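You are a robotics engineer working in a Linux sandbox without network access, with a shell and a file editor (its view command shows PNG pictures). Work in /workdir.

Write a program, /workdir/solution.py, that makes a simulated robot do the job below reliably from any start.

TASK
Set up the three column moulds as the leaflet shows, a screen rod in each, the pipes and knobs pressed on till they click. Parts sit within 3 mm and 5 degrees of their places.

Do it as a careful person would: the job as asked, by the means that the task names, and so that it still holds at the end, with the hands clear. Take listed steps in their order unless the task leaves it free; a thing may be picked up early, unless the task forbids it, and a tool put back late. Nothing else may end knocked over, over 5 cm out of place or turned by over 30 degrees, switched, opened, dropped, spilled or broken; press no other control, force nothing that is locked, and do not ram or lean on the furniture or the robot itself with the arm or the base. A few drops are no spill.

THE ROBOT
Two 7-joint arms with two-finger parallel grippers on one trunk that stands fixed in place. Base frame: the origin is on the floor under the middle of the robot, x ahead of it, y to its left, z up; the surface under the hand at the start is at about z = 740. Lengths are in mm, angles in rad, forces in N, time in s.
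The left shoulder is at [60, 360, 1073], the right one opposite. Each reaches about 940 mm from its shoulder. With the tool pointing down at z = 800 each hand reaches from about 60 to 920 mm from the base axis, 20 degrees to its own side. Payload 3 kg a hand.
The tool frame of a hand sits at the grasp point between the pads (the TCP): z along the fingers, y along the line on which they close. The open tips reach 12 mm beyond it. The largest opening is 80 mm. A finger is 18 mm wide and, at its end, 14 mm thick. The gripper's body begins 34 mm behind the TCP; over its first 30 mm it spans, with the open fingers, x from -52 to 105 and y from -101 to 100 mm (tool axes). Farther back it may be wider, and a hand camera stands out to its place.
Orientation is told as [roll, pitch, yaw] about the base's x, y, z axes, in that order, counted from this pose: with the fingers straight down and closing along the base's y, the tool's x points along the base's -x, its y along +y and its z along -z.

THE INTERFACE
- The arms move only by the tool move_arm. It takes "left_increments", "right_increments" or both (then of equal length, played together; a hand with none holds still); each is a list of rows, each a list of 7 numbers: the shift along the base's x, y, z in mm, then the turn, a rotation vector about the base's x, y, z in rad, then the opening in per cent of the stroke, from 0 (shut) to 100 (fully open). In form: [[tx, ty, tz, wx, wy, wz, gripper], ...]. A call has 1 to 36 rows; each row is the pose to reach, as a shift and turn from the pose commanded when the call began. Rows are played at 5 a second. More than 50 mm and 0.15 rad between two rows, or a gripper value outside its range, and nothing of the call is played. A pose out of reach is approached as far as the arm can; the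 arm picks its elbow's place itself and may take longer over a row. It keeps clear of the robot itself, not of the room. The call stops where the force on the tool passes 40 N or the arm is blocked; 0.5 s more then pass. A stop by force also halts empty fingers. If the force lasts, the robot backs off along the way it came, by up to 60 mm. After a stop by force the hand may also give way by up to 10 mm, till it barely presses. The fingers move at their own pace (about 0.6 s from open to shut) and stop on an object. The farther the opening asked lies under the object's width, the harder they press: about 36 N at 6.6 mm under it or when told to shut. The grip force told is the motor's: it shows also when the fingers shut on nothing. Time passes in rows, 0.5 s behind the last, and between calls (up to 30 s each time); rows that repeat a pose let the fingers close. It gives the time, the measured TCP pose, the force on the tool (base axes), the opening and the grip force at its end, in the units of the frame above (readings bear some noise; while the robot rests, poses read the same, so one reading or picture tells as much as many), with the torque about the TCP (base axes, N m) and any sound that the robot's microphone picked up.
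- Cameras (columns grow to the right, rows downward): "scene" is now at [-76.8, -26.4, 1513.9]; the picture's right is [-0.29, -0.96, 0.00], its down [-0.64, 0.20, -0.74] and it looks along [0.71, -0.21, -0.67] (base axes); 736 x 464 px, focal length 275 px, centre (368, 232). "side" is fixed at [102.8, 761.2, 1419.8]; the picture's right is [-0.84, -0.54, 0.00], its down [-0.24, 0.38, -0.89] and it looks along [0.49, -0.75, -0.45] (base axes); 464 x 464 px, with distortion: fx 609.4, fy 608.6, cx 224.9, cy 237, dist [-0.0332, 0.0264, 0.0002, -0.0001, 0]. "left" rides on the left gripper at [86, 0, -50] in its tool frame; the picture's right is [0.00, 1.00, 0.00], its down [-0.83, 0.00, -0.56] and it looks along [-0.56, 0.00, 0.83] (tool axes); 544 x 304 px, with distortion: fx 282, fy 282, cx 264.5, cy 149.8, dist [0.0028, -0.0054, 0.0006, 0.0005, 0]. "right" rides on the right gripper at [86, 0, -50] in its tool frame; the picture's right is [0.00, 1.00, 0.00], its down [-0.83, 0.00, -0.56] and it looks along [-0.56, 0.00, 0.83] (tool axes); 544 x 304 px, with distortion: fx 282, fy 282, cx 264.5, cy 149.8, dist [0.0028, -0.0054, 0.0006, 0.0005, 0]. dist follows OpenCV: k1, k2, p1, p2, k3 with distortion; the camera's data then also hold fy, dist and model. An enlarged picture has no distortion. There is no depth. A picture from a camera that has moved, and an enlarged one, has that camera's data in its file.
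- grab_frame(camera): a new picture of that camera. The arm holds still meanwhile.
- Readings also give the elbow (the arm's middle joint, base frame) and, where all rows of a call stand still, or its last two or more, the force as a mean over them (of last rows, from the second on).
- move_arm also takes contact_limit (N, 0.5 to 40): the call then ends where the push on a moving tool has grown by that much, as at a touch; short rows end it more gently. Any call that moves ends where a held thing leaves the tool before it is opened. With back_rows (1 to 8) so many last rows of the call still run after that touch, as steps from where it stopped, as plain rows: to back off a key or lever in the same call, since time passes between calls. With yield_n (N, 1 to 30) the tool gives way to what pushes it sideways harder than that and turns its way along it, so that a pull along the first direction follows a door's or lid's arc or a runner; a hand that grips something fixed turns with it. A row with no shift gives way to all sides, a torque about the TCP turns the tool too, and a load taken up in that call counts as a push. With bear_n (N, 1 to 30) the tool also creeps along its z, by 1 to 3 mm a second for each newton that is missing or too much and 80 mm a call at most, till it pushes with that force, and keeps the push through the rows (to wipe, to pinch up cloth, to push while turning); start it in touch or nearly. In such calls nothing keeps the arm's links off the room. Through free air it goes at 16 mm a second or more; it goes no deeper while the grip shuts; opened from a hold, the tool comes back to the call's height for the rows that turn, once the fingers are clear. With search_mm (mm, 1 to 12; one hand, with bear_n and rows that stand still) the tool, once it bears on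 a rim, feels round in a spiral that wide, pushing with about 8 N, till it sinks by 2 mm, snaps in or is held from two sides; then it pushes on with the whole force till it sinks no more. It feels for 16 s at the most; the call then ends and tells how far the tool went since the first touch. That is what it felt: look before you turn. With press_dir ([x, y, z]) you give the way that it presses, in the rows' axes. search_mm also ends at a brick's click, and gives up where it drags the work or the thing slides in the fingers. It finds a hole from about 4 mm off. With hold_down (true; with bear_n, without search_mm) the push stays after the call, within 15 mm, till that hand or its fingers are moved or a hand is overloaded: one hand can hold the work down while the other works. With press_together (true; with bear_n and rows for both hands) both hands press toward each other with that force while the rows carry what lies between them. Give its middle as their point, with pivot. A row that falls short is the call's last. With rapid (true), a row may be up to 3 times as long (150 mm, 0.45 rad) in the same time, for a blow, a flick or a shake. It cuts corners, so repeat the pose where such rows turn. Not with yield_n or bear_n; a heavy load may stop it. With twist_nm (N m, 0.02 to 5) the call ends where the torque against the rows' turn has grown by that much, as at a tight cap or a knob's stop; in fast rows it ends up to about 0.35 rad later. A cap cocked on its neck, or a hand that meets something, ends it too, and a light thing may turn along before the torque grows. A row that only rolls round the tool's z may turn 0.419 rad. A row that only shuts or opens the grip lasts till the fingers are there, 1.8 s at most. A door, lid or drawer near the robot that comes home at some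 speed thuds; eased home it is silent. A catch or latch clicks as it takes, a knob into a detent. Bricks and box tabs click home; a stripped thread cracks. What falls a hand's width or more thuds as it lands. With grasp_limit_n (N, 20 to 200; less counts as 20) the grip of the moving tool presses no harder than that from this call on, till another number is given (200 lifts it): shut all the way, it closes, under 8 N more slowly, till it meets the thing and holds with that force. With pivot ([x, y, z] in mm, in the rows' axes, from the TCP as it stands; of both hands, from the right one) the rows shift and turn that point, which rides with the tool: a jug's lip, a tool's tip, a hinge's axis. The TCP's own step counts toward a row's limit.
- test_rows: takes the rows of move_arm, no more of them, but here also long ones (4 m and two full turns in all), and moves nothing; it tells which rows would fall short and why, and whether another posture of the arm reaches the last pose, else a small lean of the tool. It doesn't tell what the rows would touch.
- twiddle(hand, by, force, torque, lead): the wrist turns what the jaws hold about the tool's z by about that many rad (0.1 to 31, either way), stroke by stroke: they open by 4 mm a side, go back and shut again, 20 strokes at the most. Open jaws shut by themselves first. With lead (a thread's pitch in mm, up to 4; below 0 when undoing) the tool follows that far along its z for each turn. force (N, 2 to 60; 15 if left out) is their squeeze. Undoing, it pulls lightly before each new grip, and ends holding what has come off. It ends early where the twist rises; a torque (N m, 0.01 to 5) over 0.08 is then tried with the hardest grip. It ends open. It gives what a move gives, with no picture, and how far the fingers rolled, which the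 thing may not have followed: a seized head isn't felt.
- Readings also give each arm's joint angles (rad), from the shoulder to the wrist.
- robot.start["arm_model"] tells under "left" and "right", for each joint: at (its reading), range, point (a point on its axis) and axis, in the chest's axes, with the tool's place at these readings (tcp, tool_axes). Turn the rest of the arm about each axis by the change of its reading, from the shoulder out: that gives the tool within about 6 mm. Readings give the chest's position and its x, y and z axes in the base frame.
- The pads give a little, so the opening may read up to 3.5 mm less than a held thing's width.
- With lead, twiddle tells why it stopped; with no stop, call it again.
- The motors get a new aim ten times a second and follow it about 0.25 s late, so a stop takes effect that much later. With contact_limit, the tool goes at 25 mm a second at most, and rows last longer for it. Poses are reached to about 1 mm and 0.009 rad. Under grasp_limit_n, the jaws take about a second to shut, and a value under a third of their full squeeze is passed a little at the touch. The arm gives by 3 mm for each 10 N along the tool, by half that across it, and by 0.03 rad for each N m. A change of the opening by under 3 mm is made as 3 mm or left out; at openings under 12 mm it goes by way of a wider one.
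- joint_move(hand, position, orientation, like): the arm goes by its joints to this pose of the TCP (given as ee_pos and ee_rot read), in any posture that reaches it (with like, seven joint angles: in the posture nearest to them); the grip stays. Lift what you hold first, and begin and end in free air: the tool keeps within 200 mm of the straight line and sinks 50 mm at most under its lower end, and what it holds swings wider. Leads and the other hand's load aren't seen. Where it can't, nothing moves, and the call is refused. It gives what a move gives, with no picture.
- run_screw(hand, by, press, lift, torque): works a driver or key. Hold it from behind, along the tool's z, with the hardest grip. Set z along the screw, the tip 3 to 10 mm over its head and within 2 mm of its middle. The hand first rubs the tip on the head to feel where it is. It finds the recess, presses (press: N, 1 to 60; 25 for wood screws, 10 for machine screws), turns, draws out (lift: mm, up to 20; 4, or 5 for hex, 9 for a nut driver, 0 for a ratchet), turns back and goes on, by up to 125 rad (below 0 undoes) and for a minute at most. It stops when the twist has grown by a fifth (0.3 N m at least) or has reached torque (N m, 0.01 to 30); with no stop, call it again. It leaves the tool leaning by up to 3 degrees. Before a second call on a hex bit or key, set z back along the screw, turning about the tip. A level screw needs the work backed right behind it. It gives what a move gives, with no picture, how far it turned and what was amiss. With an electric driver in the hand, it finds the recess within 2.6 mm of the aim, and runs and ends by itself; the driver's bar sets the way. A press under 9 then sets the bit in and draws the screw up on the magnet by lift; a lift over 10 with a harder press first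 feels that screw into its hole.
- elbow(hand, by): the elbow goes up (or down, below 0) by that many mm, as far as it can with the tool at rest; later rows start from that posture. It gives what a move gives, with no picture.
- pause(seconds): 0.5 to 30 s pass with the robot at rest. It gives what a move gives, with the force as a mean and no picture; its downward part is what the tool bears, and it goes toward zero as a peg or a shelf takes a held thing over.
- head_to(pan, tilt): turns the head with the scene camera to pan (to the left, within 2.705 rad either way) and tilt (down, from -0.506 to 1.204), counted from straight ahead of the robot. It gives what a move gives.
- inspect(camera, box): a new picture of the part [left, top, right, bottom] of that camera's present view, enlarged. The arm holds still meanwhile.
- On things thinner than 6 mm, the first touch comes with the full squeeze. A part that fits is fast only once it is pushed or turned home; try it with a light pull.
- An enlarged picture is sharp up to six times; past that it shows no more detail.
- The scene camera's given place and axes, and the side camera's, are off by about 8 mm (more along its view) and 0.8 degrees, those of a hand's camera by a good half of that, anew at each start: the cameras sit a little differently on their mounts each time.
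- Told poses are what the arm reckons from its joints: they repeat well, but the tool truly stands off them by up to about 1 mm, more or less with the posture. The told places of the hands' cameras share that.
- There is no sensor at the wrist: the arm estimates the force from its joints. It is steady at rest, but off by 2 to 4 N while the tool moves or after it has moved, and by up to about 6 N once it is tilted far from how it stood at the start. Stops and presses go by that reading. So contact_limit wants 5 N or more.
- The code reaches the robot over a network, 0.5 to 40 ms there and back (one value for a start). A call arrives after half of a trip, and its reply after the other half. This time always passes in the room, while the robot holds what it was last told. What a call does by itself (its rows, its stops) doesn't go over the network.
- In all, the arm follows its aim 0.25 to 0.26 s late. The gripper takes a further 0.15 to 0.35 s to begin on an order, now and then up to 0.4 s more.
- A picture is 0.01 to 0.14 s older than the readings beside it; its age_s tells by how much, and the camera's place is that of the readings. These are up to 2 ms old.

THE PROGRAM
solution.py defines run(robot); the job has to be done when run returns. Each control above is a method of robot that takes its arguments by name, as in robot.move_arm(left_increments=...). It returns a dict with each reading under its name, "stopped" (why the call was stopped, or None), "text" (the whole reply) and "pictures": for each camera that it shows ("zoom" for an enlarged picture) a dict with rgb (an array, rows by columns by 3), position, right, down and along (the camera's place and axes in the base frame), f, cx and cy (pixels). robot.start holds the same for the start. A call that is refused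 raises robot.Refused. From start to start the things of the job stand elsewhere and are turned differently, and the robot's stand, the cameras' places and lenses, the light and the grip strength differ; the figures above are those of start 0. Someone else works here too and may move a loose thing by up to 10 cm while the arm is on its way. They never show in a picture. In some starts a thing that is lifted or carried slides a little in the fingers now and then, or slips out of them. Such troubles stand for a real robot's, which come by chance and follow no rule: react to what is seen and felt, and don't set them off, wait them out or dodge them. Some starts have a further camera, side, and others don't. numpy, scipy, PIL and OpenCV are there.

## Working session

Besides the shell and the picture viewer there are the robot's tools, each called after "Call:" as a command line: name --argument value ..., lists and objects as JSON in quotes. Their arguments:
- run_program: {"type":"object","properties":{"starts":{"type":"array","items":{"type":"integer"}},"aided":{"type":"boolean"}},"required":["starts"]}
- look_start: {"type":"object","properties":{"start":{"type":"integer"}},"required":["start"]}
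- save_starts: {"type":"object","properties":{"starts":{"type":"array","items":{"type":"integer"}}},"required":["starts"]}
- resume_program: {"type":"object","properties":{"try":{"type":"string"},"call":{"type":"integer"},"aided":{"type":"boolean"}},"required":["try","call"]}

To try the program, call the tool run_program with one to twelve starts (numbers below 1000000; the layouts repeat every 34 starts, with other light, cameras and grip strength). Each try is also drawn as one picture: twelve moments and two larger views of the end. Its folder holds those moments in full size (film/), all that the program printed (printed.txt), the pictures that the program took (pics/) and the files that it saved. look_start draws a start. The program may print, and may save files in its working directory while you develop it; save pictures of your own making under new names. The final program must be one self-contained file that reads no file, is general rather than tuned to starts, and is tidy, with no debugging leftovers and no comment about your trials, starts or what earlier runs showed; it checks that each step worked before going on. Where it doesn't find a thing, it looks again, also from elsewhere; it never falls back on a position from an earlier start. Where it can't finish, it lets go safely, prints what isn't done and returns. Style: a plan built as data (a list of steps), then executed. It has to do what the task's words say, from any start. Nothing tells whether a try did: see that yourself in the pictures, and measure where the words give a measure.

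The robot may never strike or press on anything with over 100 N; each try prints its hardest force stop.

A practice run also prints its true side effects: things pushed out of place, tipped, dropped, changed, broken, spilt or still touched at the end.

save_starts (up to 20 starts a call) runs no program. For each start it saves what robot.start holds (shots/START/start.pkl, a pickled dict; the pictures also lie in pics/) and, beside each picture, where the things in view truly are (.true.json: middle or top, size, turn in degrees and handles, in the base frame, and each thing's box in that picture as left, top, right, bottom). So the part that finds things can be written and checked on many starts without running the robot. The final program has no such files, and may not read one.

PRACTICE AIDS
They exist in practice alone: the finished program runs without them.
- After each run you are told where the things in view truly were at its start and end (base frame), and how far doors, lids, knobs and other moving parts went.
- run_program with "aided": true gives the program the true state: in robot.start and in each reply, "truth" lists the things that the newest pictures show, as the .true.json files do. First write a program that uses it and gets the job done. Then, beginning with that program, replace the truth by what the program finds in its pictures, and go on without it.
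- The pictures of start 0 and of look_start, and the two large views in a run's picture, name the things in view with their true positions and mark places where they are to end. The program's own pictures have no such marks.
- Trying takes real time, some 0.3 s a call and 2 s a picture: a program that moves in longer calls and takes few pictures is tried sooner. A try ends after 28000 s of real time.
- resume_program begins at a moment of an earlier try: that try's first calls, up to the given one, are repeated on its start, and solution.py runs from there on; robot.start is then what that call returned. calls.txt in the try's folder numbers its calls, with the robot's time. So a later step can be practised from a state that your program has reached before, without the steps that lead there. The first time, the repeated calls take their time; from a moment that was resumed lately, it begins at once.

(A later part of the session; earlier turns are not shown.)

View /workdir/pics/m.png

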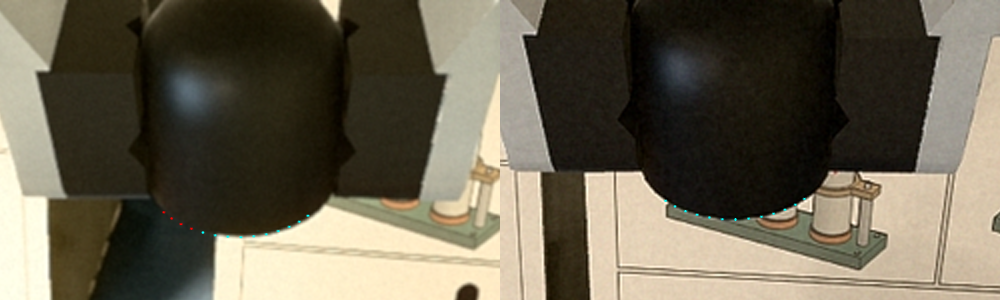

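```bash
cd /workdir && ls && wc -l src/*.py && cat src/a_shapes.py src/b_vision.py
```

```text
build.py
dev
lay.py
pics
runs
shots
solution.py
src
start0
  202 src/a_shapes.py
  280 src/b_vision.py
  129 src/c_bench.py
  271 src/d_arm.py
  163 src/e_plan.py
  261 src/f_job.py
 1306 total
"""Sets up the three column moulds: bungs, pipes, yoke, screen rods, lids and knobs.

Lengths are in mm and poses are 4 x 4 matrices in the robot's base frame. The parts are found
by fitting their outlines to pictures from the hand cameras, which are first calibrated on the
fixed base plate. Each part is looked at again between the fingers and over its place.
"""
from collections import namedtuple
from itertools import product

import cv2
import numpy as np
from numpy.linalg import inv, norm
from scipy import ndimage
from scipy.spatial import ConvexHull, cKDTree
from scipy.spatial.transform import Rotation

BENCH = 740.0


# ---------------------------------------------------------------- geometry

def shift(x=0.0, y=0.0, z=0.0):
    pose = np.eye(4)
    pose[:3, 3] = x, y, z
    return pose


def spin(x=0.0, y=0.0, z=0.0):
    pose = np.eye(4)
    pose[:3, :3] = Rotation.from_rotvec([x, y, z]).as_matrix()
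    return pose


def turn_of(pose):
    return Rotation.from_matrix(pose[:3, :3]).as_rotvec()


def place_of(pose):
    return pose[:3, 3].copy()


def distance(first, second):
    return norm(first[:2, 3] - second[:2, 3])


def tilt_of(pose):
    return np.arccos(np.clip(pose[2, 2], -1, 1))


def heading_of(pose):
    return np.arctan2(-pose[0, 1], pose[1, 1])


def apply(pose, points):
    return np.asarray(points) @ pose[:3, :3].T + pose[:3, 3]


def ramp(value, low, high):
    return np.clip((value - low) / (high - low), 0, 1)


def wrap(angle, period=2 * np.pi):
    return (angle + period / 2) % period - period / 2


DOWN = np.diag([-1.0, 1.0, -1.0, 1.0])


def tool_pose(x, y, z, yaw=0.0, lean=0.0):
    """The tool pointing down, leant about the line on which the fingers close."""
    return shift(x, y, z) @ spin(z=yaw) @ spin(y=lean) @ DOWN


def circle(radius, z, x=0.0, y=0.0):
    angle = np.linspace(0, 2 * np.pi, 64, endpoint=False)
    return np.c_[x + radius * np.cos(angle), y + radius * np.sin(angle), np.full(64, float(z))]


def lathe(profile, x=0.0, y=0.0):
    return np.vstack([circle(radius, z, x, y) for radius, z in profile])


def cuboid(xs, ys, zs):
    return np.array(list(product(xs, ys, zs)), float)


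def skin(corners, step=5.0):
    """Points spread over the surface of a convex piece."""
    planes = np.unique(ConvexHull(corners).equations.round(3), axis=0)
    axes = [np.linspace(a, b, int((b - a) / step) + 2)
            for a, b in zip(corners.min(0), corners.max(0))]
    grid = cuboid(*axes)
    heights = grid @ planes[:, :3].T + planes[:, 3]
    height = heights.max(1)
    onto = grid - height[:, None] * planes[heights.argmax(1), :3]
    return onto[abs(height) < step / 2]


def resample(loop, step):
    closed = np.vstack([loop, loop[:1]])
    along = np.r_[0, np.cumsum(norm(np.diff(closed, axis=0), axis=1))]
    marks = np.linspace(0, along[-1], max(12, int(along[-1] / step)), endpoint=False)
    return np.column_stack([np.interp(marks, along, column) for column in closed.T])


# ---------------------------------------------------------------- the parts

# Colours, told by log red/green (a), log blue/green (b) and log brightness (v), all counted
# from the colour of the bench.
TINTS = {
    "orange": lambda a, b, v: ramp(a, 0.35, 0.6) * ramp(b, -0.1, -0.3),
    "ochre": lambda a, b, v: ramp(a, 0.15, 0.3) * ramp(a, 0.7, 0.55) * ramp(b, -0.25, -0.45),
    "pink": lambda a, b, v: ramp(a, 0.2, 0.45) * ramp(b, -0.15, 0.0),
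    "blue": lambda a, b, v: ramp(b - a, 0.15, 1.0) - 0.4 * ramp(b - a, 0.1, -0.3),
    "green": lambda a, b, v: ramp(a + b, -0.15, -0.35) * ramp(a, 0.02, -0.08),
    "black": lambda a, b, v: ramp(v, -0.1, -1.8),
    "pale": lambda a, b, v: ramp(a - b, 0.07, 0.17) * ramp(a - b, 0.65, 0.45)
    * ramp(a, 0.0, 0.05) * ramp(v, -0.25, 0.45),
    "bright": lambda a, b, v: 2.5 * v,
}

# A way to hold a part: the width between the pads, the gap left on each side before closing,
# the least height of the finger tips above the part's foot, the place along the part, the turn
# of the hand, how far the fingers stay short of the middle, and whether the part can be set in
# its place when held so.
Hold = namedtuple("Hold", "width gap low y yaw short final", defaults=(0.0, 0.0, 0.0, True))
ROUND = tuple(np.radians(np.arange(0, 360, 7.5)))


class Shape:
    """A part as convex pieces, with bores through it and rims that show on its faces."""

    def __init__(self, name, tint, pieces, level, metal=(), bores=(), rims=(), holds=(),
                 turns=ROUND):
        self.name, self.tint, self.level = name, tint, level
        self.pieces = [(piece, tint) for piece in pieces] + [(piece, None) for piece in metal]
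        self.bores, self.rims, self.holds, self.turns = bores, rims, holds, turns
        self.round = turns is ROUND
        self.cloud = np.vstack([skin(piece) for piece, _ in self.pieces])
        self.height = self.cloud[:, 2].max()


def bore(radius, low, high, y=0.0):
    return circle(radius, low, y=y), circle(radius, high, y=y)


# A rim is a circle, the side of it that is brighter (1 inside, -1 outside), and the way it faces.
PITCH, POST, PLATE = 80.0, 128.0, 18.0
SOCKETS = (PITCH, 0.0, -PITCH)
BASE = Shape(
    "base", "green", [cuboid((-37.85, 37.85), (-144.8, 144.8), (0.6, PLATE))], PLATE,
    metal=[lathe(profile, y=y) for y in (POST, -POST)
           for profile in ([(8, PLATE), (8, 90)], [(4, 90), (4, 104), (2, 107.2)])],
    rims=[(circle(15.5, PLATE, y=y), -1, 1) for y in SOCKETS]
    + [(circle(3.75, PLATE + 1.7, x, y), 1, 1) for x in (28, -28) for y in (135, -135)],
    turns=(0, np.pi))
BUNG = Shape(
    "bung", "orange",
    [lathe([(13, 0), (15, 2), (15, 10)]), lathe([(27, 10), (28, 11), (28, 21), (27, 22)]),
     lathe([(22, 22), (22, 30), (19.5, 34)])], 19,
    holds=[Hold(44, 9, 24), Hold(56, 9, 13), Hold(44, 9, 24, short=2, final=False),
           Hold(56, 9, 10, short=8, final=False)])
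PIPE = Shape(
    "pipe", "pale", [lathe([(24.7, 0), (25, 0.3), (25, 109.7), (24.7, 110)])], 110,
    bores=[bore(22.3, 0, 110)], rims=[(circle(22.3, 110), -1, 1), (circle(22.3, 0), -1, -1)],
    holds=[Hold(50, 9, 84)])
YOKE = Shape(
    "yoke", "ochre",
    [cuboid((-11.8, 11.8), ys, (0, 10))
     for ys in ((-140.7, -108), (-52, -28), (28, 52), (108, 140.7))]
    + [lathe([(32.1, 0), (33, 0.9), (33, 9.1), (32.1, 10)], y=y) for y in SOCKETS], 8,
    bores=[bore(26, 0.9, 9.1, y) for y in SOCKETS] + [bore(5.2, 0, 10, y) for y in (POST, -POST)],
    holds=[Hold(66, 7, 2.5, yaw=np.pi / 2)]
    + [Hold(31, 9, 2.5, PITCH / 2, yaw, final=False) for yaw in (0, np.pi)],
    turns=(0, np.pi))
ROD = Shape(
    "rod", "pink", [lathe([(21.5, 0), (21.5, 4)])], 3,
    metal=[lathe([(3, 4), (3, 139), (1.5, 142)])], holds=[Hold(6, 12, 106)])
LID = Shape(
    "lid", "blue",
    [lathe([(19.8, 0), (21.8, 2.8), (21.8, 8)]), lathe([(27, 8), (28, 9), (28, 19), (27, 20)])], 15,
    rims=[(circle(3.7, 20), -1, 1)], holds=[Hold(56, 9, 11)])
KNOB = Shape(
    "knob", "black",
    [lathe([(11.2, 0), (11.5, 0.5), (11.5, 13), (10.4, 17.5), (7.3, 20.5), (2.6, 22)])], 11,
    holds=[Hold(23, 9, 3)])
KIT = {PIPE: 3, ROD: 3, YOKE: 1, BUNG: 3, LID: 3, KNOB: 3}


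class Thing:
    def __init__(self, shape, pose):
        self.shape, self.pose = shape, pose
        self.seated = shape is BASE

    def cloud(self):
        return apply(self.pose, self.shape.cloud)


def finger_boxes(opening):
    return [((-x, x), tuple(sorted((side * opening / 2, side * (opening / 2 + thick)))), zs)
            for side in (1, -1) for x, thick, zs in ((9, 15, (-6, 12)), (10.5, 28, (-34, -6)))]


# ---------------------------------------------------------------- vision

CELL = 2.0
XS, YS = np.arange(480, 1040, CELL), np.arange(-880, 320, CELL)
CELLS = np.stack(np.meshgrid(XS, YS, [0.0], indexing="ij"), -1)[:, :, 0].astype(np.float32)
Edges = namedtuple("Edges", "points slopes gaps weights clear")


class Match(namedtuple("Match", "seen share")):
    """How much of a thing's outline a view can judge, and the share of that which it shows."""

    @property
    def merit(self):
        return self.seen * self.share


def fill(image, outline, value):
    corners = np.int32(np.clip(outline, -2e4, 2e4) * 16)
    cv2.fillConvexPoly(image, corners, value, shift=4)


def hull_of(pixels):
    return cv2.convexHull(np.float32(pixels), returnPoints=False)[:, 0]


def blot(size, hulls, holes):
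    """The mask of some convex outlines, less what shows through both ends of each hole."""
    mask = np.zeros(size, np.uint8)
    for hull in hulls:
        fill(mask, hull, 1)
    for ends in holes:
        first, second = (blot(size, [end], ()) for end in ends)
        mask[cv2.erode(first & second, np.ones((2, 2))) > 0] = 0
    return mask


def sample(image, pixels):
    pixels = np.float32(np.clip(pixels, -1e4, 1e4))
    return cv2.remap(image, pixels[..., 0], pixels[..., 1], cv2.INTER_LINEAR,
                     borderMode=cv2.BORDER_REPLICATE)


class Camera:
    """What is learnt about a hand's camera: how it is off its told pose, and the bench's colour."""

    def __init__(self):
        self.error = np.eye(4)
        self.bench = None


class View:
    """A picture with the pose of the camera and of the fingers that show in it."""

    def __init__(self, camera, picture, tool, opening):
        self.camera, self.tool = camera, tool
        self.f = picture["f"]
        self.centre = np.array([picture["cx"], picture["cy"]]) - 0.5
        rgb = np.ascontiguousarray(picture["rgb"])
        if picture.get("dist") is not None:
            lens = np.array([[self.f, 0, self.centre[0]], [0, self.f, self.centre[1]], [0, 0, 1]])
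            maps = cv2.initUndistortRectifyMap(lens, np.array(picture["dist"], float), None, lens,
                                               rgb.shape[1::-1], cv2.CV_32FC2)[0]
            rgb = sample(rgb, maps)
        self.rgb, self.size = np.float32(rgb), rgb.shape[:2]
        axes = np.column_stack([picture[name] for name in ("right", "down", "along")])
        self.told = shift(*picture["position"]) @ spin(*turn_of(axes))
        self.fingers = [apply(tool, cuboid(*(np.add(span, (-1.5, 1.5)) for span in box)))
                        for box in finger_boxes(opening)]
        if camera.bench is None:
            camera.bench = self.bench_colour()
        self.bench = camera.bench
        a, b, v = self.colours(cv2.blur(self.rgb, (3, 3))[::3, ::3])
        bare = np.hypot(a, b) < 0.06
        if bare.mean() > 0.05:
            self.bench = camera.bench * np.exp(np.clip(np.median(v[bare]), -0.4, 0.5))

    def pose(self):
        return self.told @ self.camera.error

    def project(self, points):
        """The pixels at which points show; those behind the camera land far outside."""
        local = apply(inv(self.pose()), points)
        return self.centre + self.f * local[..., :2] / np.maximum(local[..., 2:], 2.0)

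    def inside(self, pixels, margin=0):
        return ((pixels > margin) & (pixels < np.array(self.size[::-1]) - 1 - margin)).all(-1)

    def bench_colour(self):
        pixels = self.project(CELLS[40:180:3, ::3] + (0, 0, BENCH))
        colours = sample(cv2.blur(self.rgb, (3, 3)), pixels)[self.inside(pixels)]
        logs = np.log(colours + 6)
        hues = logs[:, ::2] - logs[:, 1:2]
        crowd = cKDTree(hues).query_ball_point(hues, 0.04, return_length=True)
        return np.median(colours[norm(hues - hues[crowd.argmax()], axis=1) < 0.06], axis=0)

    def colours(self, rgb):
        red, green, blue = np.moveaxis(np.log((rgb + 6) / (self.bench + 6)), -1, 0)
        return red - green, blue - green, (red + green + blue) / 3

    def mask(self, thing, pieces):
        corners = [self.project(apply(thing.pose, piece)) for piece in pieces]
        holes = [[self.project(apply(thing.pose, end)) for end in ends]
                 for ends in thing.shape.bores]
        return blot(self.size, [pixels[hull_of(pixels)] for pixels in corners], holes)

    def cover(self, things):
        """For each pixel, the top height of the tallest piece or finger that shows in it."""
        tops = np.zeros(self.size, np.float32)
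        for thing in things:
            if not self.inside(self.project(thing.cloud()[::7]), -30).any():
                continue
            pieces = [piece for piece, _ in thing.shape.pieces]
            for group in [pieces] if thing.shape.bores else [[piece] for piece in pieces]:
                top = apply(thing.pose, np.vstack(group))[:, 2].max()
                np.maximum(tops, self.mask(thing, group) * np.float32(top), out=tops)
        for finger in self.fingers:
            pixels = self.project(finger)
            fill(tops, pixels[hull_of(pixels)], 1e4)
        return cv2.dilate(tops, np.ones((5, 5)))

    def outline(self, thing):
        """Yields the tint, points, pixels and outward normals of a thing's edges in this view."""
        shape, eye = thing.shape, place_of(self.pose())
        loops = []
        for piece, tint in shape.pieces:
            points = apply(thing.pose, piece)
            loops.append((points[hull_of(self.project(points))], 1, tint))
        loops += [(apply(thing.pose, end), -1, shape.tint) for ends in shape.bores for end in ends]
        for rim, side, facing in shape.rims:
            points = apply(thing.pose, rim)
            if facing * (eye - points[0]) @ thing.pose[:3, 2] > 0:
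                loops.append((points, side, "bright"))
        own = self.mask(thing, [piece for piece, _ in shape.pieces])
        groups = {}
        for loop, side, tint in loops:
            points = resample(loop, 1.5 if shape.round else 2.5)
            pixels = self.project(points)
            ahead = np.roll(pixels, -1, 0) - np.roll(pixels, 1, 0)
            normals = ahead[:, ::-1] * (1, -1) / (norm(ahead, axis=1)[:, None] + 1e-9)
            normals *= side * np.sign(((pixels - pixels.mean(0)) * normals).sum())
            free = sample(own, (pixels + 2 * normals)[None])[0] == 0
            groups.setdefault(tint, []).append(
                np.c_[points, pixels, normals][free | (tint == "bright")])
        for tint, parts in groups.items():
            table = np.vstack(parts)
            if len(table):
                yield tint, table[:, :3], table[:, 3:5], table[:, 5:]

    def edges(self, thing, window, cover):
        """Looks for the thing's edges within a window (mm) of where its pose puts them."""
        to_camera, found, total = inv(self.pose()), [], 0
        for tint, points, pixels, normals in self.outline(thing):
            total += len(points) * (tint is not None)
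            keep = self.inside(pixels, 4) & (sample(cover, pixels[None])[0] < points[:, 2] + 3)
            if not keep.any():
                continue
            points, pixels, normals = points[keep], pixels[keep], normals[keep]
            local = apply(to_camera, points)
            grain = local[:, 2] / self.f
            gaps, weights, clear = self.search(pixels, normals, window / np.median(grain), tint)
            slopes = np.c_[normals, -(normals * local[:, :2]).sum(1) / local[:, 2]]
            found.append((points, slopes, gaps * grain, weights * (1 if tint else 0.3), clear))
        if not found:
            return None, 0.0
        edges = Edges(*(np.concatenate(column) for column in zip(*found)))
        return edges, edges.clear.sum() / max(total, 1)

    def search(self, pixels, normals, window, tint):
        """The offset of the best edge along each normal, its weight, and whether it tells."""
        window = max(window, 1.5)
        steps = np.arange(-window - 4, window + 4.1, 0.5)
        lines = pixels[:, None] + steps[:, None] * normals[:, None]
        across = (normals[:, ::-1] * (1, -1))[:, None]
        profile = sum(sample(self.rgb, lines + k * across) for k in (-1, 0, 1)) / 3
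        rise = 2 * norm(ndimage.gaussian_filter1d(profile, 1.6, axis=1, order=1), axis=2)
        contrast, clear = np.ones_like(rise), np.zeros(len(pixels), bool)
        if tint:
            level = ndimage.uniform_filter1d(TINTS[tint](*self.colours(profile)), 3, axis=1)
            contrast = np.clip(np.roll(level, 5, 1) - np.roll(level, -5, 1), 0, 1)
            middle = len(steps) // 2
            clear = (level[:, middle + 5:].min(1) < 0.5) | (tint == "bright")
        before, after = np.roll(rise, 1, 1), np.roll(rise, -1, 1)
        peak = (rise >= before) & (rise > after) & (abs(steps) <= window + 1)
        merit = peak * np.sqrt(rise) * (contrast + 0.05) * np.exp(-0.5 * (steps / window) ** 2)
        best = np.arange(len(pixels)), merit.argmax(1)
        bend = np.minimum(before[best] - 2 * rise[best] + after[best], -1e-6)
        gaps = steps[best[1]] + np.clip(0.25 * (before[best] - after[best]) / bend, -0.5, 0.5)
        weights = peak[best] * ramp(rise[best], 1.0, 5.0) * ramp(contrast[best], 0.02, 0.3)
        return gaps, weights, clear

    def match(self, thing, others):
        grain = norm(place_of(thing.pose) - place_of(self.pose())) / self.f
        near = max(0.7, 1.1 * grain)
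        cover = self.cover([other for other in others if other is not thing])
        edges, seen = self.edges(thing, near, cover)
        if edges is None or edges.clear.sum() < 12:
            return Match(0.0, 0.0)
        return Match(seen, ((abs(edges.gaps) < near) & (edges.weights > 0.3))[edges.clear].mean())

    def from_above(self, image, height):
        """An image of this view laid onto the grid of cells at a height, and where it is valid."""
        pixels = self.project(CELLS + np.float32((0, 0, height)))
        return sample(np.float32(image), pixels), self.inside(pixels)


def fit(views, things, others, spread, windows, frame=None, camera_spread=(0,) * 6):
    """Moves things, and the camera if it is given a spread, till the outlines lie on the edges.

    A spread tells how far each of three shifts and three turns is expected to be off, along the
    base's axes at the thing's foot unless a frame is given.
    """
    camera, error = views[0].camera, views[0].camera.error
    starts = [thing.pose for thing in things]
    frames = [shift(*place_of(pose)) if frame is None else frame for pose in starts]
    scale = np.r_[camera_spread, np.tile(spread, len(things))]
    covers = {(view, thing): view.cover([other for other in others if other is not thing])
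              for view in views for thing in things}
    state = np.zeros(len(scale))
    for window in windows:
        rows, gaps, weights = [], [], []
        for (view, thing), cover in covers.items():
            edges, _ = view.edges(thing, window, cover)
            if edges is None:
                continue
            k = things.index(thing)
            own = edges.slopes @ view.pose()[:3, :3].T @ frames[k][:3, :3]
            block = np.zeros((len(own), len(scale)))
            block[:, :3] = -edges.slopes
            block[:, 3:6] = -np.cross(apply(inv(view.pose()), edges.points), edges.slopes)
            block[:, 6 * k + 6:6 * k + 9] = own
            block[:, 6 * k + 9:6 * k + 12] = np.cross(apply(inv(frames[k]), edges.points), own)
            rows.append(block * scale)
            gaps.append(edges.gaps)
            weights.append(edges.weights)
        if not rows:
            return
        rows, gaps, weights = np.vstack(rows), np.concatenate(gaps), np.concatenate(weights)
        step = np.zeros(len(scale))
        for slack in (1.0, 0.5, 0.3, 0.3):
            trust = 4 * weights / (1 + ((gaps - rows @ step) / (slack * window)) ** 2)
            trust /= max(1.0, window) ** 2
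            step = np.linalg.solve(rows.T * trust @ rows + np.eye(len(scale)),
                                   rows.T * trust @ gaps - state)
        state += step
        moves = [shift(*move[:3]) @ spin(*move[3:]) for move in (state * scale).reshape(-1, 6)]
        camera.error = error @ moves[0]
        for thing, start, axes, move in zip(things, starts, frames, moves[1:]):
            thing.pose = axes @ move @ inv(axes) @ start


def template(shape, pose):
    """A filter that answers to the shape seen from above, with other colours round it."""
    half = int((norm(apply(pose, shape.cloud)[:, :2], axis=1).max() + 12) / CELL)

    def flat(points):
        return apply(pose, points)[:, 1::-1] / CELL + half

    pieces = [flat(piece) for piece, tint in shape.pieces if tint]
    body = blot((2 * half + 1,) * 2, [piece[hull_of(piece)] for piece in pieces],
                [[flat(end) for end in ends] for ends in shape.bores])
    away = ndimage.distance_transform_edt(body == 0) * CELL
    border = (away > 3) & (away < 11)
    return np.float32(body / body.sum() - border / border.sum())


def candidates(view, shape, floor, most=6):
    """Likely poses of a shape standing on the bench, the best first."""
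    tint = TINTS[shape.tint](*view.colours(view.rgb))
    image, valid = view.from_above(np.clip(2 * tint, 0, 1), floor + shape.level)
    image *= valid
    poses = [spin(z=yaw) for yaw in ([0] if shape.round else np.radians(np.arange(-90, 90, 4)))]
    scores = np.array([cv2.filter2D(image, -1, template(shape, pose)) for pose in poses])
    best, found = scores.max(0), []
    while len(found) < most and best.max() > 0.15:
        i, j = np.unravel_index(best.argmax(), best.shape)
        found.append(shift(XS[i], YS[j], floor) @ poses[scores[:, i, j].argmax()])
        cv2.circle(best, (int(j), int(i)), int((20 if shape.round else 50) / CELL), 0, -1)
    return found
```

```bash
cd /workdir && cat src/c_bench.py src/d_arm.py
```

```text
# ---------------------------------------------------------------- the bench

RESTING = (5, 5, 0, 0, 0, 0.05)
CLUTTER_HEIGHT = 72.0
SHEET_SLOPE = 1.8


class Bench:
    """Where the base and the parts are, and what else stands on the bench."""

    def __init__(self, base):
        self.base, self.things = base, [base]
        self.floor = base.pose[2, 3]
        self.front = self.back = None
        self.clutter = np.zeros((0, 3))

    def loose(self, shape=None):
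        return [thing for thing in self.things
                if not thing.seated and shape in (None, thing.shape)]

    def missing(self, shape):
        return KIT[shape] - sum(thing.shape is shape for thing in self.things)

    def cloud(self, without=()):
        return np.vstack([self.clutter]
                         + [thing.cloud() for thing in self.things if thing not in without])

    def holds(self, points, margin=0.0):
        """Whether points lie over the open part of the bench."""
        column = np.clip(np.int32((points[..., 1] - YS[0]) / CELL), 0, len(YS) - 1)
        x = points[..., 0]
        return (x > self.front[column] + margin) & (x < self.back[column] - margin)

    def find_edges(self, views):
        """Finds how far the bare bench reaches to the front and to the back."""
        on_base = apply(inv(self.base.pose), CELLS)[..., :2]
        bare = (abs(on_base) < BASE.cloud.max(0)[:2] + 4).all(-1)
        for view in views:
            image, valid = view.from_above(self.sort_pixels(view)[0], self.floor)
            bare |= valid & (image > 0.5)
        labels, _ = ndimage.label(ndimage.binary_opening(bare, np.ones((3, 3))))
        bare = labels == np.bincount(labels[labels > 0]).argmax()
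        back = ndimage.grey_closing(np.where(bare, XS[:, None], XS[0]).max(0), 45)
        self.back = ndimage.grey_opening(back, 25)
        front = np.where(bare, XS[:, None], XS[-1]).min(0)
        self.front = ndimage.grey_opening(front, 45)

    @staticmethod
    def sort_pixels(view):
        """Masks of bare bench and of brown card, which lies flat."""
        a, b, v = view.colours(cv2.GaussianBlur(view.rgb, (0, 0), 1.2))
        bare = (a - b < 0.07 + 0.3 * np.clip(v, 0, 0.3)) & (a - b > -0.4) & (abs(a + b) < 0.2)
        return bare, (a - b > 0.5) & (v > 0)

    def map_clutter(self, views):
        """Makes a cloud of all that is no part: boxes, card, and the sheets that lean behind."""
        shape = CELLS.shape[:2]
        seen, bare, card = (np.zeros((2, *shape), bool) for _ in range(3))
        for view in views:
            shown = view.cover(self.things) == 0
            layers = np.dstack([shown, *self.sort_pixels(view)])
            for k, height in enumerate((0, CLUTTER_HEIGHT)):
                image, valid = view.from_above(layers, self.floor + height)
                valid &= image[..., 0] > 0.9
                seen[k] |= valid
                bare[k] |= valid & (image[..., 1] > 0.5)
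                card[k] |= valid & (image[..., 2] > 0.5)
        within, patch = self.holds(CELLS, 4), np.ones((9, 9))
        solid = seen & ~bare & ~card
        feet = ndimage.binary_opening(solid[0] & within, patch)
        boxes = ndimage.binary_opening(solid[1], patch) & within
        boxes &= ndimage.maximum_filter(feet, (23, 9), origin=(-9, 0))
        labels, count = ndimage.label(boxes)
        cells = [np.argwhere(labels == label + 1)[:, ::-1] for label in range(count)]
        boxes = blot(shape, [some[hull_of(some)] for some in cells if len(some) > 400], ())
        heights = np.clip((XS[:, None] - self.back) * SHEET_SLOPE, 0, 304)
        heights[:, self.back <= XS[0]] = 304
        heights[:, seen[0].mean(0) < 0.1] = 0
        heights = np.maximum(heights, 2.0 * ndimage.binary_opening(card[0] & ~bare[0], patch))
        heights = np.maximum(heights, CLUTTER_HEIGHT * boxes)
        tops = ndimage.maximum_filter(heights, 3)[::4, ::4, None]
        lows = ndimage.minimum_filter(tops, 3)
        levels = np.arange(0, 300, 8.0)
        i, j, k = np.nonzero((tops > 0) & (levels <= tops) & (levels > lows - 8))
        self.clutter = np.c_[XS[4 * i], YS[4 * j], self.floor + levels[k]]

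    def locate(self, views, thing, instead=None):
        """Fits a thing that rests on the bench to the views, and tells how well it matches."""
        others = [other for other in self.things if other is not instead]
        fit(views, [thing], others, RESTING, (6, 4, 2.5, 1.5, 1))
        return max((view.match(thing, others) for view in views), key=lambda match: match.merit)

    def confirm(self, views, things):
        """Looks for things where they were, and forgets those that are plainly gone."""
        for thing in things:
            near = [view for view in views if view.match(thing, self.things).seen > 0.3]
            if not near:
                continue
            trial = Thing(thing.shape, thing.pose)
            match = self.locate(near, trial, thing)
            if match.share > 0.55:
                thing.pose = trial.pose
            elif match.seen > 0.55 and match.share < 0.4:
                self.things.remove(thing)

    def search(self, views):
        """Looks for the parts whose places are not known."""
        for shape in KIT:
            if not self.missing(shape):
                continue
            trials = []
            for view in views:
                for pose in candidates(view, shape, self.floor):
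                    if self.holds(place_of(pose)):
                        trial = Thing(shape, pose)
                        trials.append((self.locate([view], trial), trial))
            for match, trial in sorted(trials, key=lambda pair: -pair[0].merit):
                if (self.missing(shape) and match.share > 0.55 and match.merit > 0.35
                        and self.has_room(trial)):
                    self.locate(views, trial)
                    self.things.append(trial)

    def has_room(self, thing):
        """Whether a thing could be where it seems to be, without sharing space with another."""
        solid = self.cloud()
        gaps = cKDTree(solid[solid[:, 2] > self.floor + 3]).query(thing.cloud())[0]
        return (gaps < 3).mean() < 0.06


# ---------------------------------------------------------------- the arms

class Trouble(Exception):
    """A step went wrong; the bench is looked at again and the step is tried anew."""


class Stuck(Exception):
    """The job cannot go on."""


CAMERA_PLACE = (86.1, 0.0, -50.3)
WIDEST, HARDEST_PRESS = 80.0, 33.0
ROW_SHIFT, ROW_TURN, SLOW = 45.0, 0.13, 18.0
# The hand's body, a block on its side and its camera, as boxes in the tool frame.
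BODY = [((-25, 25), (-104, 104), (-64, -34)), ((-35, 35), (-104, 104), (-100, -64)),
        ((-56, -25), (-20, 20), (-85, -47)), ((25, 113), (-20, 20), (-88, -46))]
FLANGE, WRIST_OFFSET, STRETCH, LINK_RADIUS, YAW_MIDDLE, YAW_PLAY = 207, 88, 719.4, 56, 0.76, 2.68
ROOMY, FAR = 18.0, 30.0
# Hands and loads cross the bench this high above it, over the tallest loose part.
CRUISE = 158.0


def box_gap(points, boxes):
    """The least distance from points to boxes, told up to FAR."""
    low, high = np.moveaxis(np.array(boxes, float), -1, 0)
    points = points[((points > low.min(0) - FAR) & (points < high.max(0) + FAR)).all(1)][:, None]
    outside = np.maximum(np.maximum(low - points, points - high), 0)
    return np.sqrt((outside ** 2).sum(-1).min(initial=FAR ** 2))


def line_gap(points, start, end):
    way, points = end - start, points - start
    along = np.clip(points @ way / (way @ way), 0, 1)
    return np.sqrt(((points - along[:, None] * way) ** 2).sum(1).min(initial=1e6))


def unit(vector):
    return vector / norm(vector)


class Arm:
    """One arm with its hand and camera, and the part that it holds."""

    def __init__(self, robot, side):
        self.robot, self.side, self.reply = robot, side, robot.start
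        self.sign = 1 if side == "left" else -1
        self.shoulder = np.add(robot.start["chest position"], (60, 360 * self.sign, 0))
        self.camera, self.wide = Camera(), robot.start["pictures"][side]
        self.bias = np.zeros(3)
        self.bias = self.wide["position"] - apply(self.pose(), CAMERA_PLACE)
        self.aim, self.opening = self.pose(), WIDEST
        self.load = self.held = self.hold = None
        self.snapped = False

    def reading(self, name):
        return np.array(self.reply[f"{self.side}_{name}"], float)

    def pose(self):
        roll, pitch, yaw = self.reading("ee_rot")
        place = shift(*self.reading("ee_pos") + self.bias)
        return place @ spin(z=yaw) @ spin(y=pitch) @ spin(x=roll) @ DOWN

    def grips(self, hold):
        return hold.width - 5 < self.reading("gripper_width") < hold.width + 3

    # -- where the arm can be

    def wrist(self, tool):
        along = tool[:3, 2]
        flange = tool[:3, 3] - FLANGE * along
        out = flange - self.shoulder
        return flange - WRIST_OFFSET * unit(out - along * (out @ along))

    def yaw(self, tool):
        """The hand's heading, and how far that is from the middle of the last joint's range."""
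        x, y, _ = tool[:3, 3] - self.shoulder
        middle = np.arctan2(y, x) - self.sign * YAW_MIDDLE
        off = wrap(heading_of(tool) - middle)
        return middle + off, abs(off)

    def slack(self, tool):
        """How much farther than this pose the arm could stretch; below zero if out of reach."""
        return STRETCH - norm(self.wrist(tool) - self.shoulder)

    def clearance(self, tool, opening, cloud, floor):
        """The least distance from hand, wrist and forearm to a cloud; zero if on the bench."""
        boxes = BODY + finger_boxes(opening)
        low, high = np.moveaxis(np.array(boxes, float), -1, 0)
        lowest = tool[2, 3] + np.minimum(low * tool[2, :3], high * tool[2, :3]).sum(1)
        wrist = self.wrist(tool)
        if lowest.min() < floor + 2 or min(*lowest[:len(BODY)], wrist[2] - 60) < floor + 5:
            return 0.0
        back = unit(self.shoulder - wrist)
        across = 75 * unit(np.cross(back, tool[:3, 2]))
        flange = apply(tool, (0, 0, -FLANGE))
        links = [(apply(tool, (0, 0, -150)), flange), (wrist - across, wrist + across),
                 (wrist, wrist + 150 * back)]
        high_up = cloud[cloud[:, 2] > min(wrist[2], links[0][0][2]) - LINK_RADIUS - FAR - 20]
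        return min(box_gap(apply(inv(tool), cloud), boxes),
                   *(line_gap(high_up, *link) - LINK_RADIUS for link in links))

    def sweep(self, start, end, bow=0.0, pace=ROW_SHIFT):
        """Poses from one to another, turning the way that the last joint allows."""
        ends = []
        for pose in (start, end):
            yaw = self.yaw(pose)[0]
            ends.append(np.r_[place_of(pose), yaw, turn_of(spin(z=-yaw) @ pose @ DOWN)])
        way = ends[1] - ends[0]
        rows = max((norm(way[:3]) + np.pi * bow) / pace, norm(way[3:]) / ROW_TURN)
        poses = []
        for share in np.linspace(0, 1, int(rows) + 2):
            now = ends[0] + share * way
            now[:2] += bow * np.sin(np.pi * share) * unit(self.shoulder[:2] - now[:2])
            poses.append(shift(*now[:3]) @ spin(z=now[3]) @ spin(*now[4:]) @ DOWN)
        return poses

    def lowest(self, tool):
        """The height of the lowest point of the fingers and of what they hold."""
        points = np.vstack([cuboid(*box) for box in finger_boxes(self.opening)])
        if self.load:
            points = np.vstack([points, apply(self.held, self.load.shape.cloud)])
        return apply(tool, points)[:, 2].min()

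    def cruising(self, tool, floor):
        """A pose raised, if need be, to where the hand may cross the bench."""
        return shift(z=max(floor + CRUISE - self.lowest(tool), 0)) @ tool

    def passes(self, tool, opening, cloud, floor):
        if self.slack(tool) < 0:
            return False
        if self.load:
            own = self.load.shape.cloud
            if box_gap(apply(inv(tool @ self.held), cloud), [np.c_[own.min(0), own.max(0)]]) < 12:
                return False
        return self.clearance(tool, opening, cloud, floor) > ROOMY

    def within_reach(self, tool, slack):
        """A pose drawn toward the shoulder till the arm has some slack."""
        for _ in range(3):
            inward = unit((self.shoulder - self.wrist(tool)) * (1, 1, 0))
            tool = shift(*inward * max(slack - self.slack(tool), 0)) @ tool
        return tool

    def route(self, goal, opening, cloud, floor):
        """The lowest way up, across and down to a goal that keeps clear of a cloud."""
        ends = [self.cruising(pose, floor) for pose in (self.aim, goal)]
        slack = min(12, *map(self.slack, ends))
        for rise, bow in sorted(product(range(0, 330, 25), (0, 80, 160)), key=sum):
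            level = min(pose[2, 3] for pose in ends) + rise
            tops = [shift(z=max(level - pose[2, 3], 0)) @ pose for pose in ends]
            across = [self.within_reach(pose, slack) for pose in self.sweep(*tops, bow)]
            if all(self.passes(pose, opening, cloud, floor) for pose in across):
                marks = [self.aim, ends[0], *across, ends[1], goal]
                paces = [SLOW] + [ROW_SHIFT + 4] * (len(marks) - 3) + [SLOW]
                return [pose for start, end, pace in zip(marks, marks[1:], paces)
                        if not np.allclose(start, end, atol=0.002)
                        for pose in self.sweep(start, end, pace=pace)[1:]] or [goal]
        return None

    # -- moving

    def play(self, poses, **options):
        """Moves through poses; tells why the move was stopped, if it was."""
        while poses:
            rows = []
            for pose in poses[:36]:
                turn = turn_of(pose @ inv(self.aim))
                if rows and norm(turn) > 2.6:
                    break
                row = np.r_[place_of(pose) - place_of(self.aim), turn, 100 * self.opening / WIDEST]
                rows.append(row.tolist())
            self.reply = self.robot.move_arm(**{f"{self.side}_increments": rows}, **options)
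            self.snapped |= any(line.startswith("heard") and "snap" in line
                                for line in self.reply["text"].splitlines())
            if self.reply["stopped"]:
                self.aim = self.pose()
                return self.reply["stopped"]
            self.aim, poses = poses[len(rows) - 1], poses[len(rows):]
        return None

    def check_load(self):
        if self.load and not self.grips(self.hold):
            name, self.load = self.load.shape.name, None
            raise Trouble(f"the {name} left the fingers")

    def follow(self, poses):
        stopped = self.play(poses + poses[-1:])
        self.check_load()
        if stopped:
            raise Trouble(f"the {self.side} arm was stopped on its way")

    def go(self, goal):
        self.follow(self.sweep(self.aim, goal, pace=SLOW)[1:])

    def move(self, x=0.0, y=0.0, z=0.0):
        self.go(shift(x, y, z) @ self.aim)

    def nudge(self, goal):
        """Moves by what the readings tell to be missing to a goal."""
        now = self.pose()
        turned = spin(*turn_of(goal @ inv(now))) @ shift(*-place_of(self.aim)) @ self.aim
        self.go(shift(*place_of(self.aim) + place_of(goal) - place_of(now)) @ turned)

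    def travel(self, goal, bench, opening=None):
        cloud, floor = (bench.cloud(), bench.floor) if bench else (np.zeros((0, 3)), BENCH)
        self.opening = self.opening if opening is None else opening
        if distance(self.aim, self.pose()) > 3 or abs(self.aim[2, 3] - self.pose()[2, 3]) > 3:
            self.aim = self.pose()
        poses = self.route(goal, max(self.opening, self.reading("gripper_width")), cloud, floor)
        if poses is None:
            raise Trouble(f"no clear way for the {self.side} arm")
        self.follow(poses)
        if norm(place_of(self.pose()) - place_of(goal)) > 2:
            self.nudge(goal)
        error = inv(goal) @ self.pose()
        if norm(place_of(error)) > 5 or norm(turn_of(error)) > 0.04:
            raise Trouble(f"the {self.side} arm fell short of its goal")

    def lower(self, depth, limit=7.0):
        """Goes straight down till it is there or touches something; tells if it got there."""
        goal, rest, stop = shift(z=-depth) @ self.aim, self.reading("force"), np.inf
        for _ in range(5):
            count = int(abs(self.aim[2, 3] - goal[2, 3]) / 5) + 1
            steps = np.linspace(self.aim[2, 3] - goal[2, 3], 0, count + 1)[1:]
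            stopped = self.play([shift(z=step) @ goal for step in steps], contact_limit=limit)
            self.check_load()
            if not stopped:
                return True
            height = self.aim[2, 3]
            self.aim = shift(z=height - goal[2, 3]) @ goal
            if norm(self.reading("force") - rest) > 4 or height > stop - 1.5:
                break
            stop = height
        return False

    def press(self):
        """Pushes straight down, a little harder each time, till something snaps; then eases off."""
        rest = self.aim
        for depth in np.arange(4, 45, 4):
            if self.snapped or self.reading("force")[2] > HARDEST_PRESS:
                break
            if self.play([shift(z=-depth + 2) @ rest, shift(z=-depth) @ rest]):
                break
        self.go(shift(z=self.pose()[2, 3] - self.aim[2, 3] - 1) @ self.aim)

    def set_opening(self, opening):
        self.opening = min(opening, WIDEST)
        self.play([self.aim] * 3)

    # -- looking

    def look(self, points=None):
        """Takes a picture, enlarged round some points if they are given."""
        tool, width = self.pose(), self.reading("gripper_width")
        if points is None:
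            picture = self.robot.grab_frame(camera=self.side)["pictures"][self.side]
            return View(self.camera, picture, tool, width)
        mount = shift(*CAMERA_PLACE) @ spin(y=-0.596) @ spin(z=np.pi / 2) @ self.camera.error
        local = apply(inv(tool @ mount), points)
        pixels = self.wide["f"] * local[:, :2] / np.maximum(local[:, 2:], 2.0)
        pixels += self.wide["cx"], self.wide["cy"]
        size = np.array(self.wide["rgb"].shape[1::-1])
        half = size / 2 * np.clip((np.ptp(np.clip(pixels, 0, size), axis=0) + 24) / size,
                                  1 / 6, 1).max()
        middle = (np.clip(pixels.min(0), 0, size) + np.clip(pixels.max(0), 0, size)) / 2
        middle = np.clip(middle, half, size - half)
        box = [int(round(edge)) for edge in (*middle - half, *middle + half)]
        picture = self.robot.inspect(camera=self.side, box=box)["pictures"]["zoom"]
        return View(self.camera, picture, tool, width)
```

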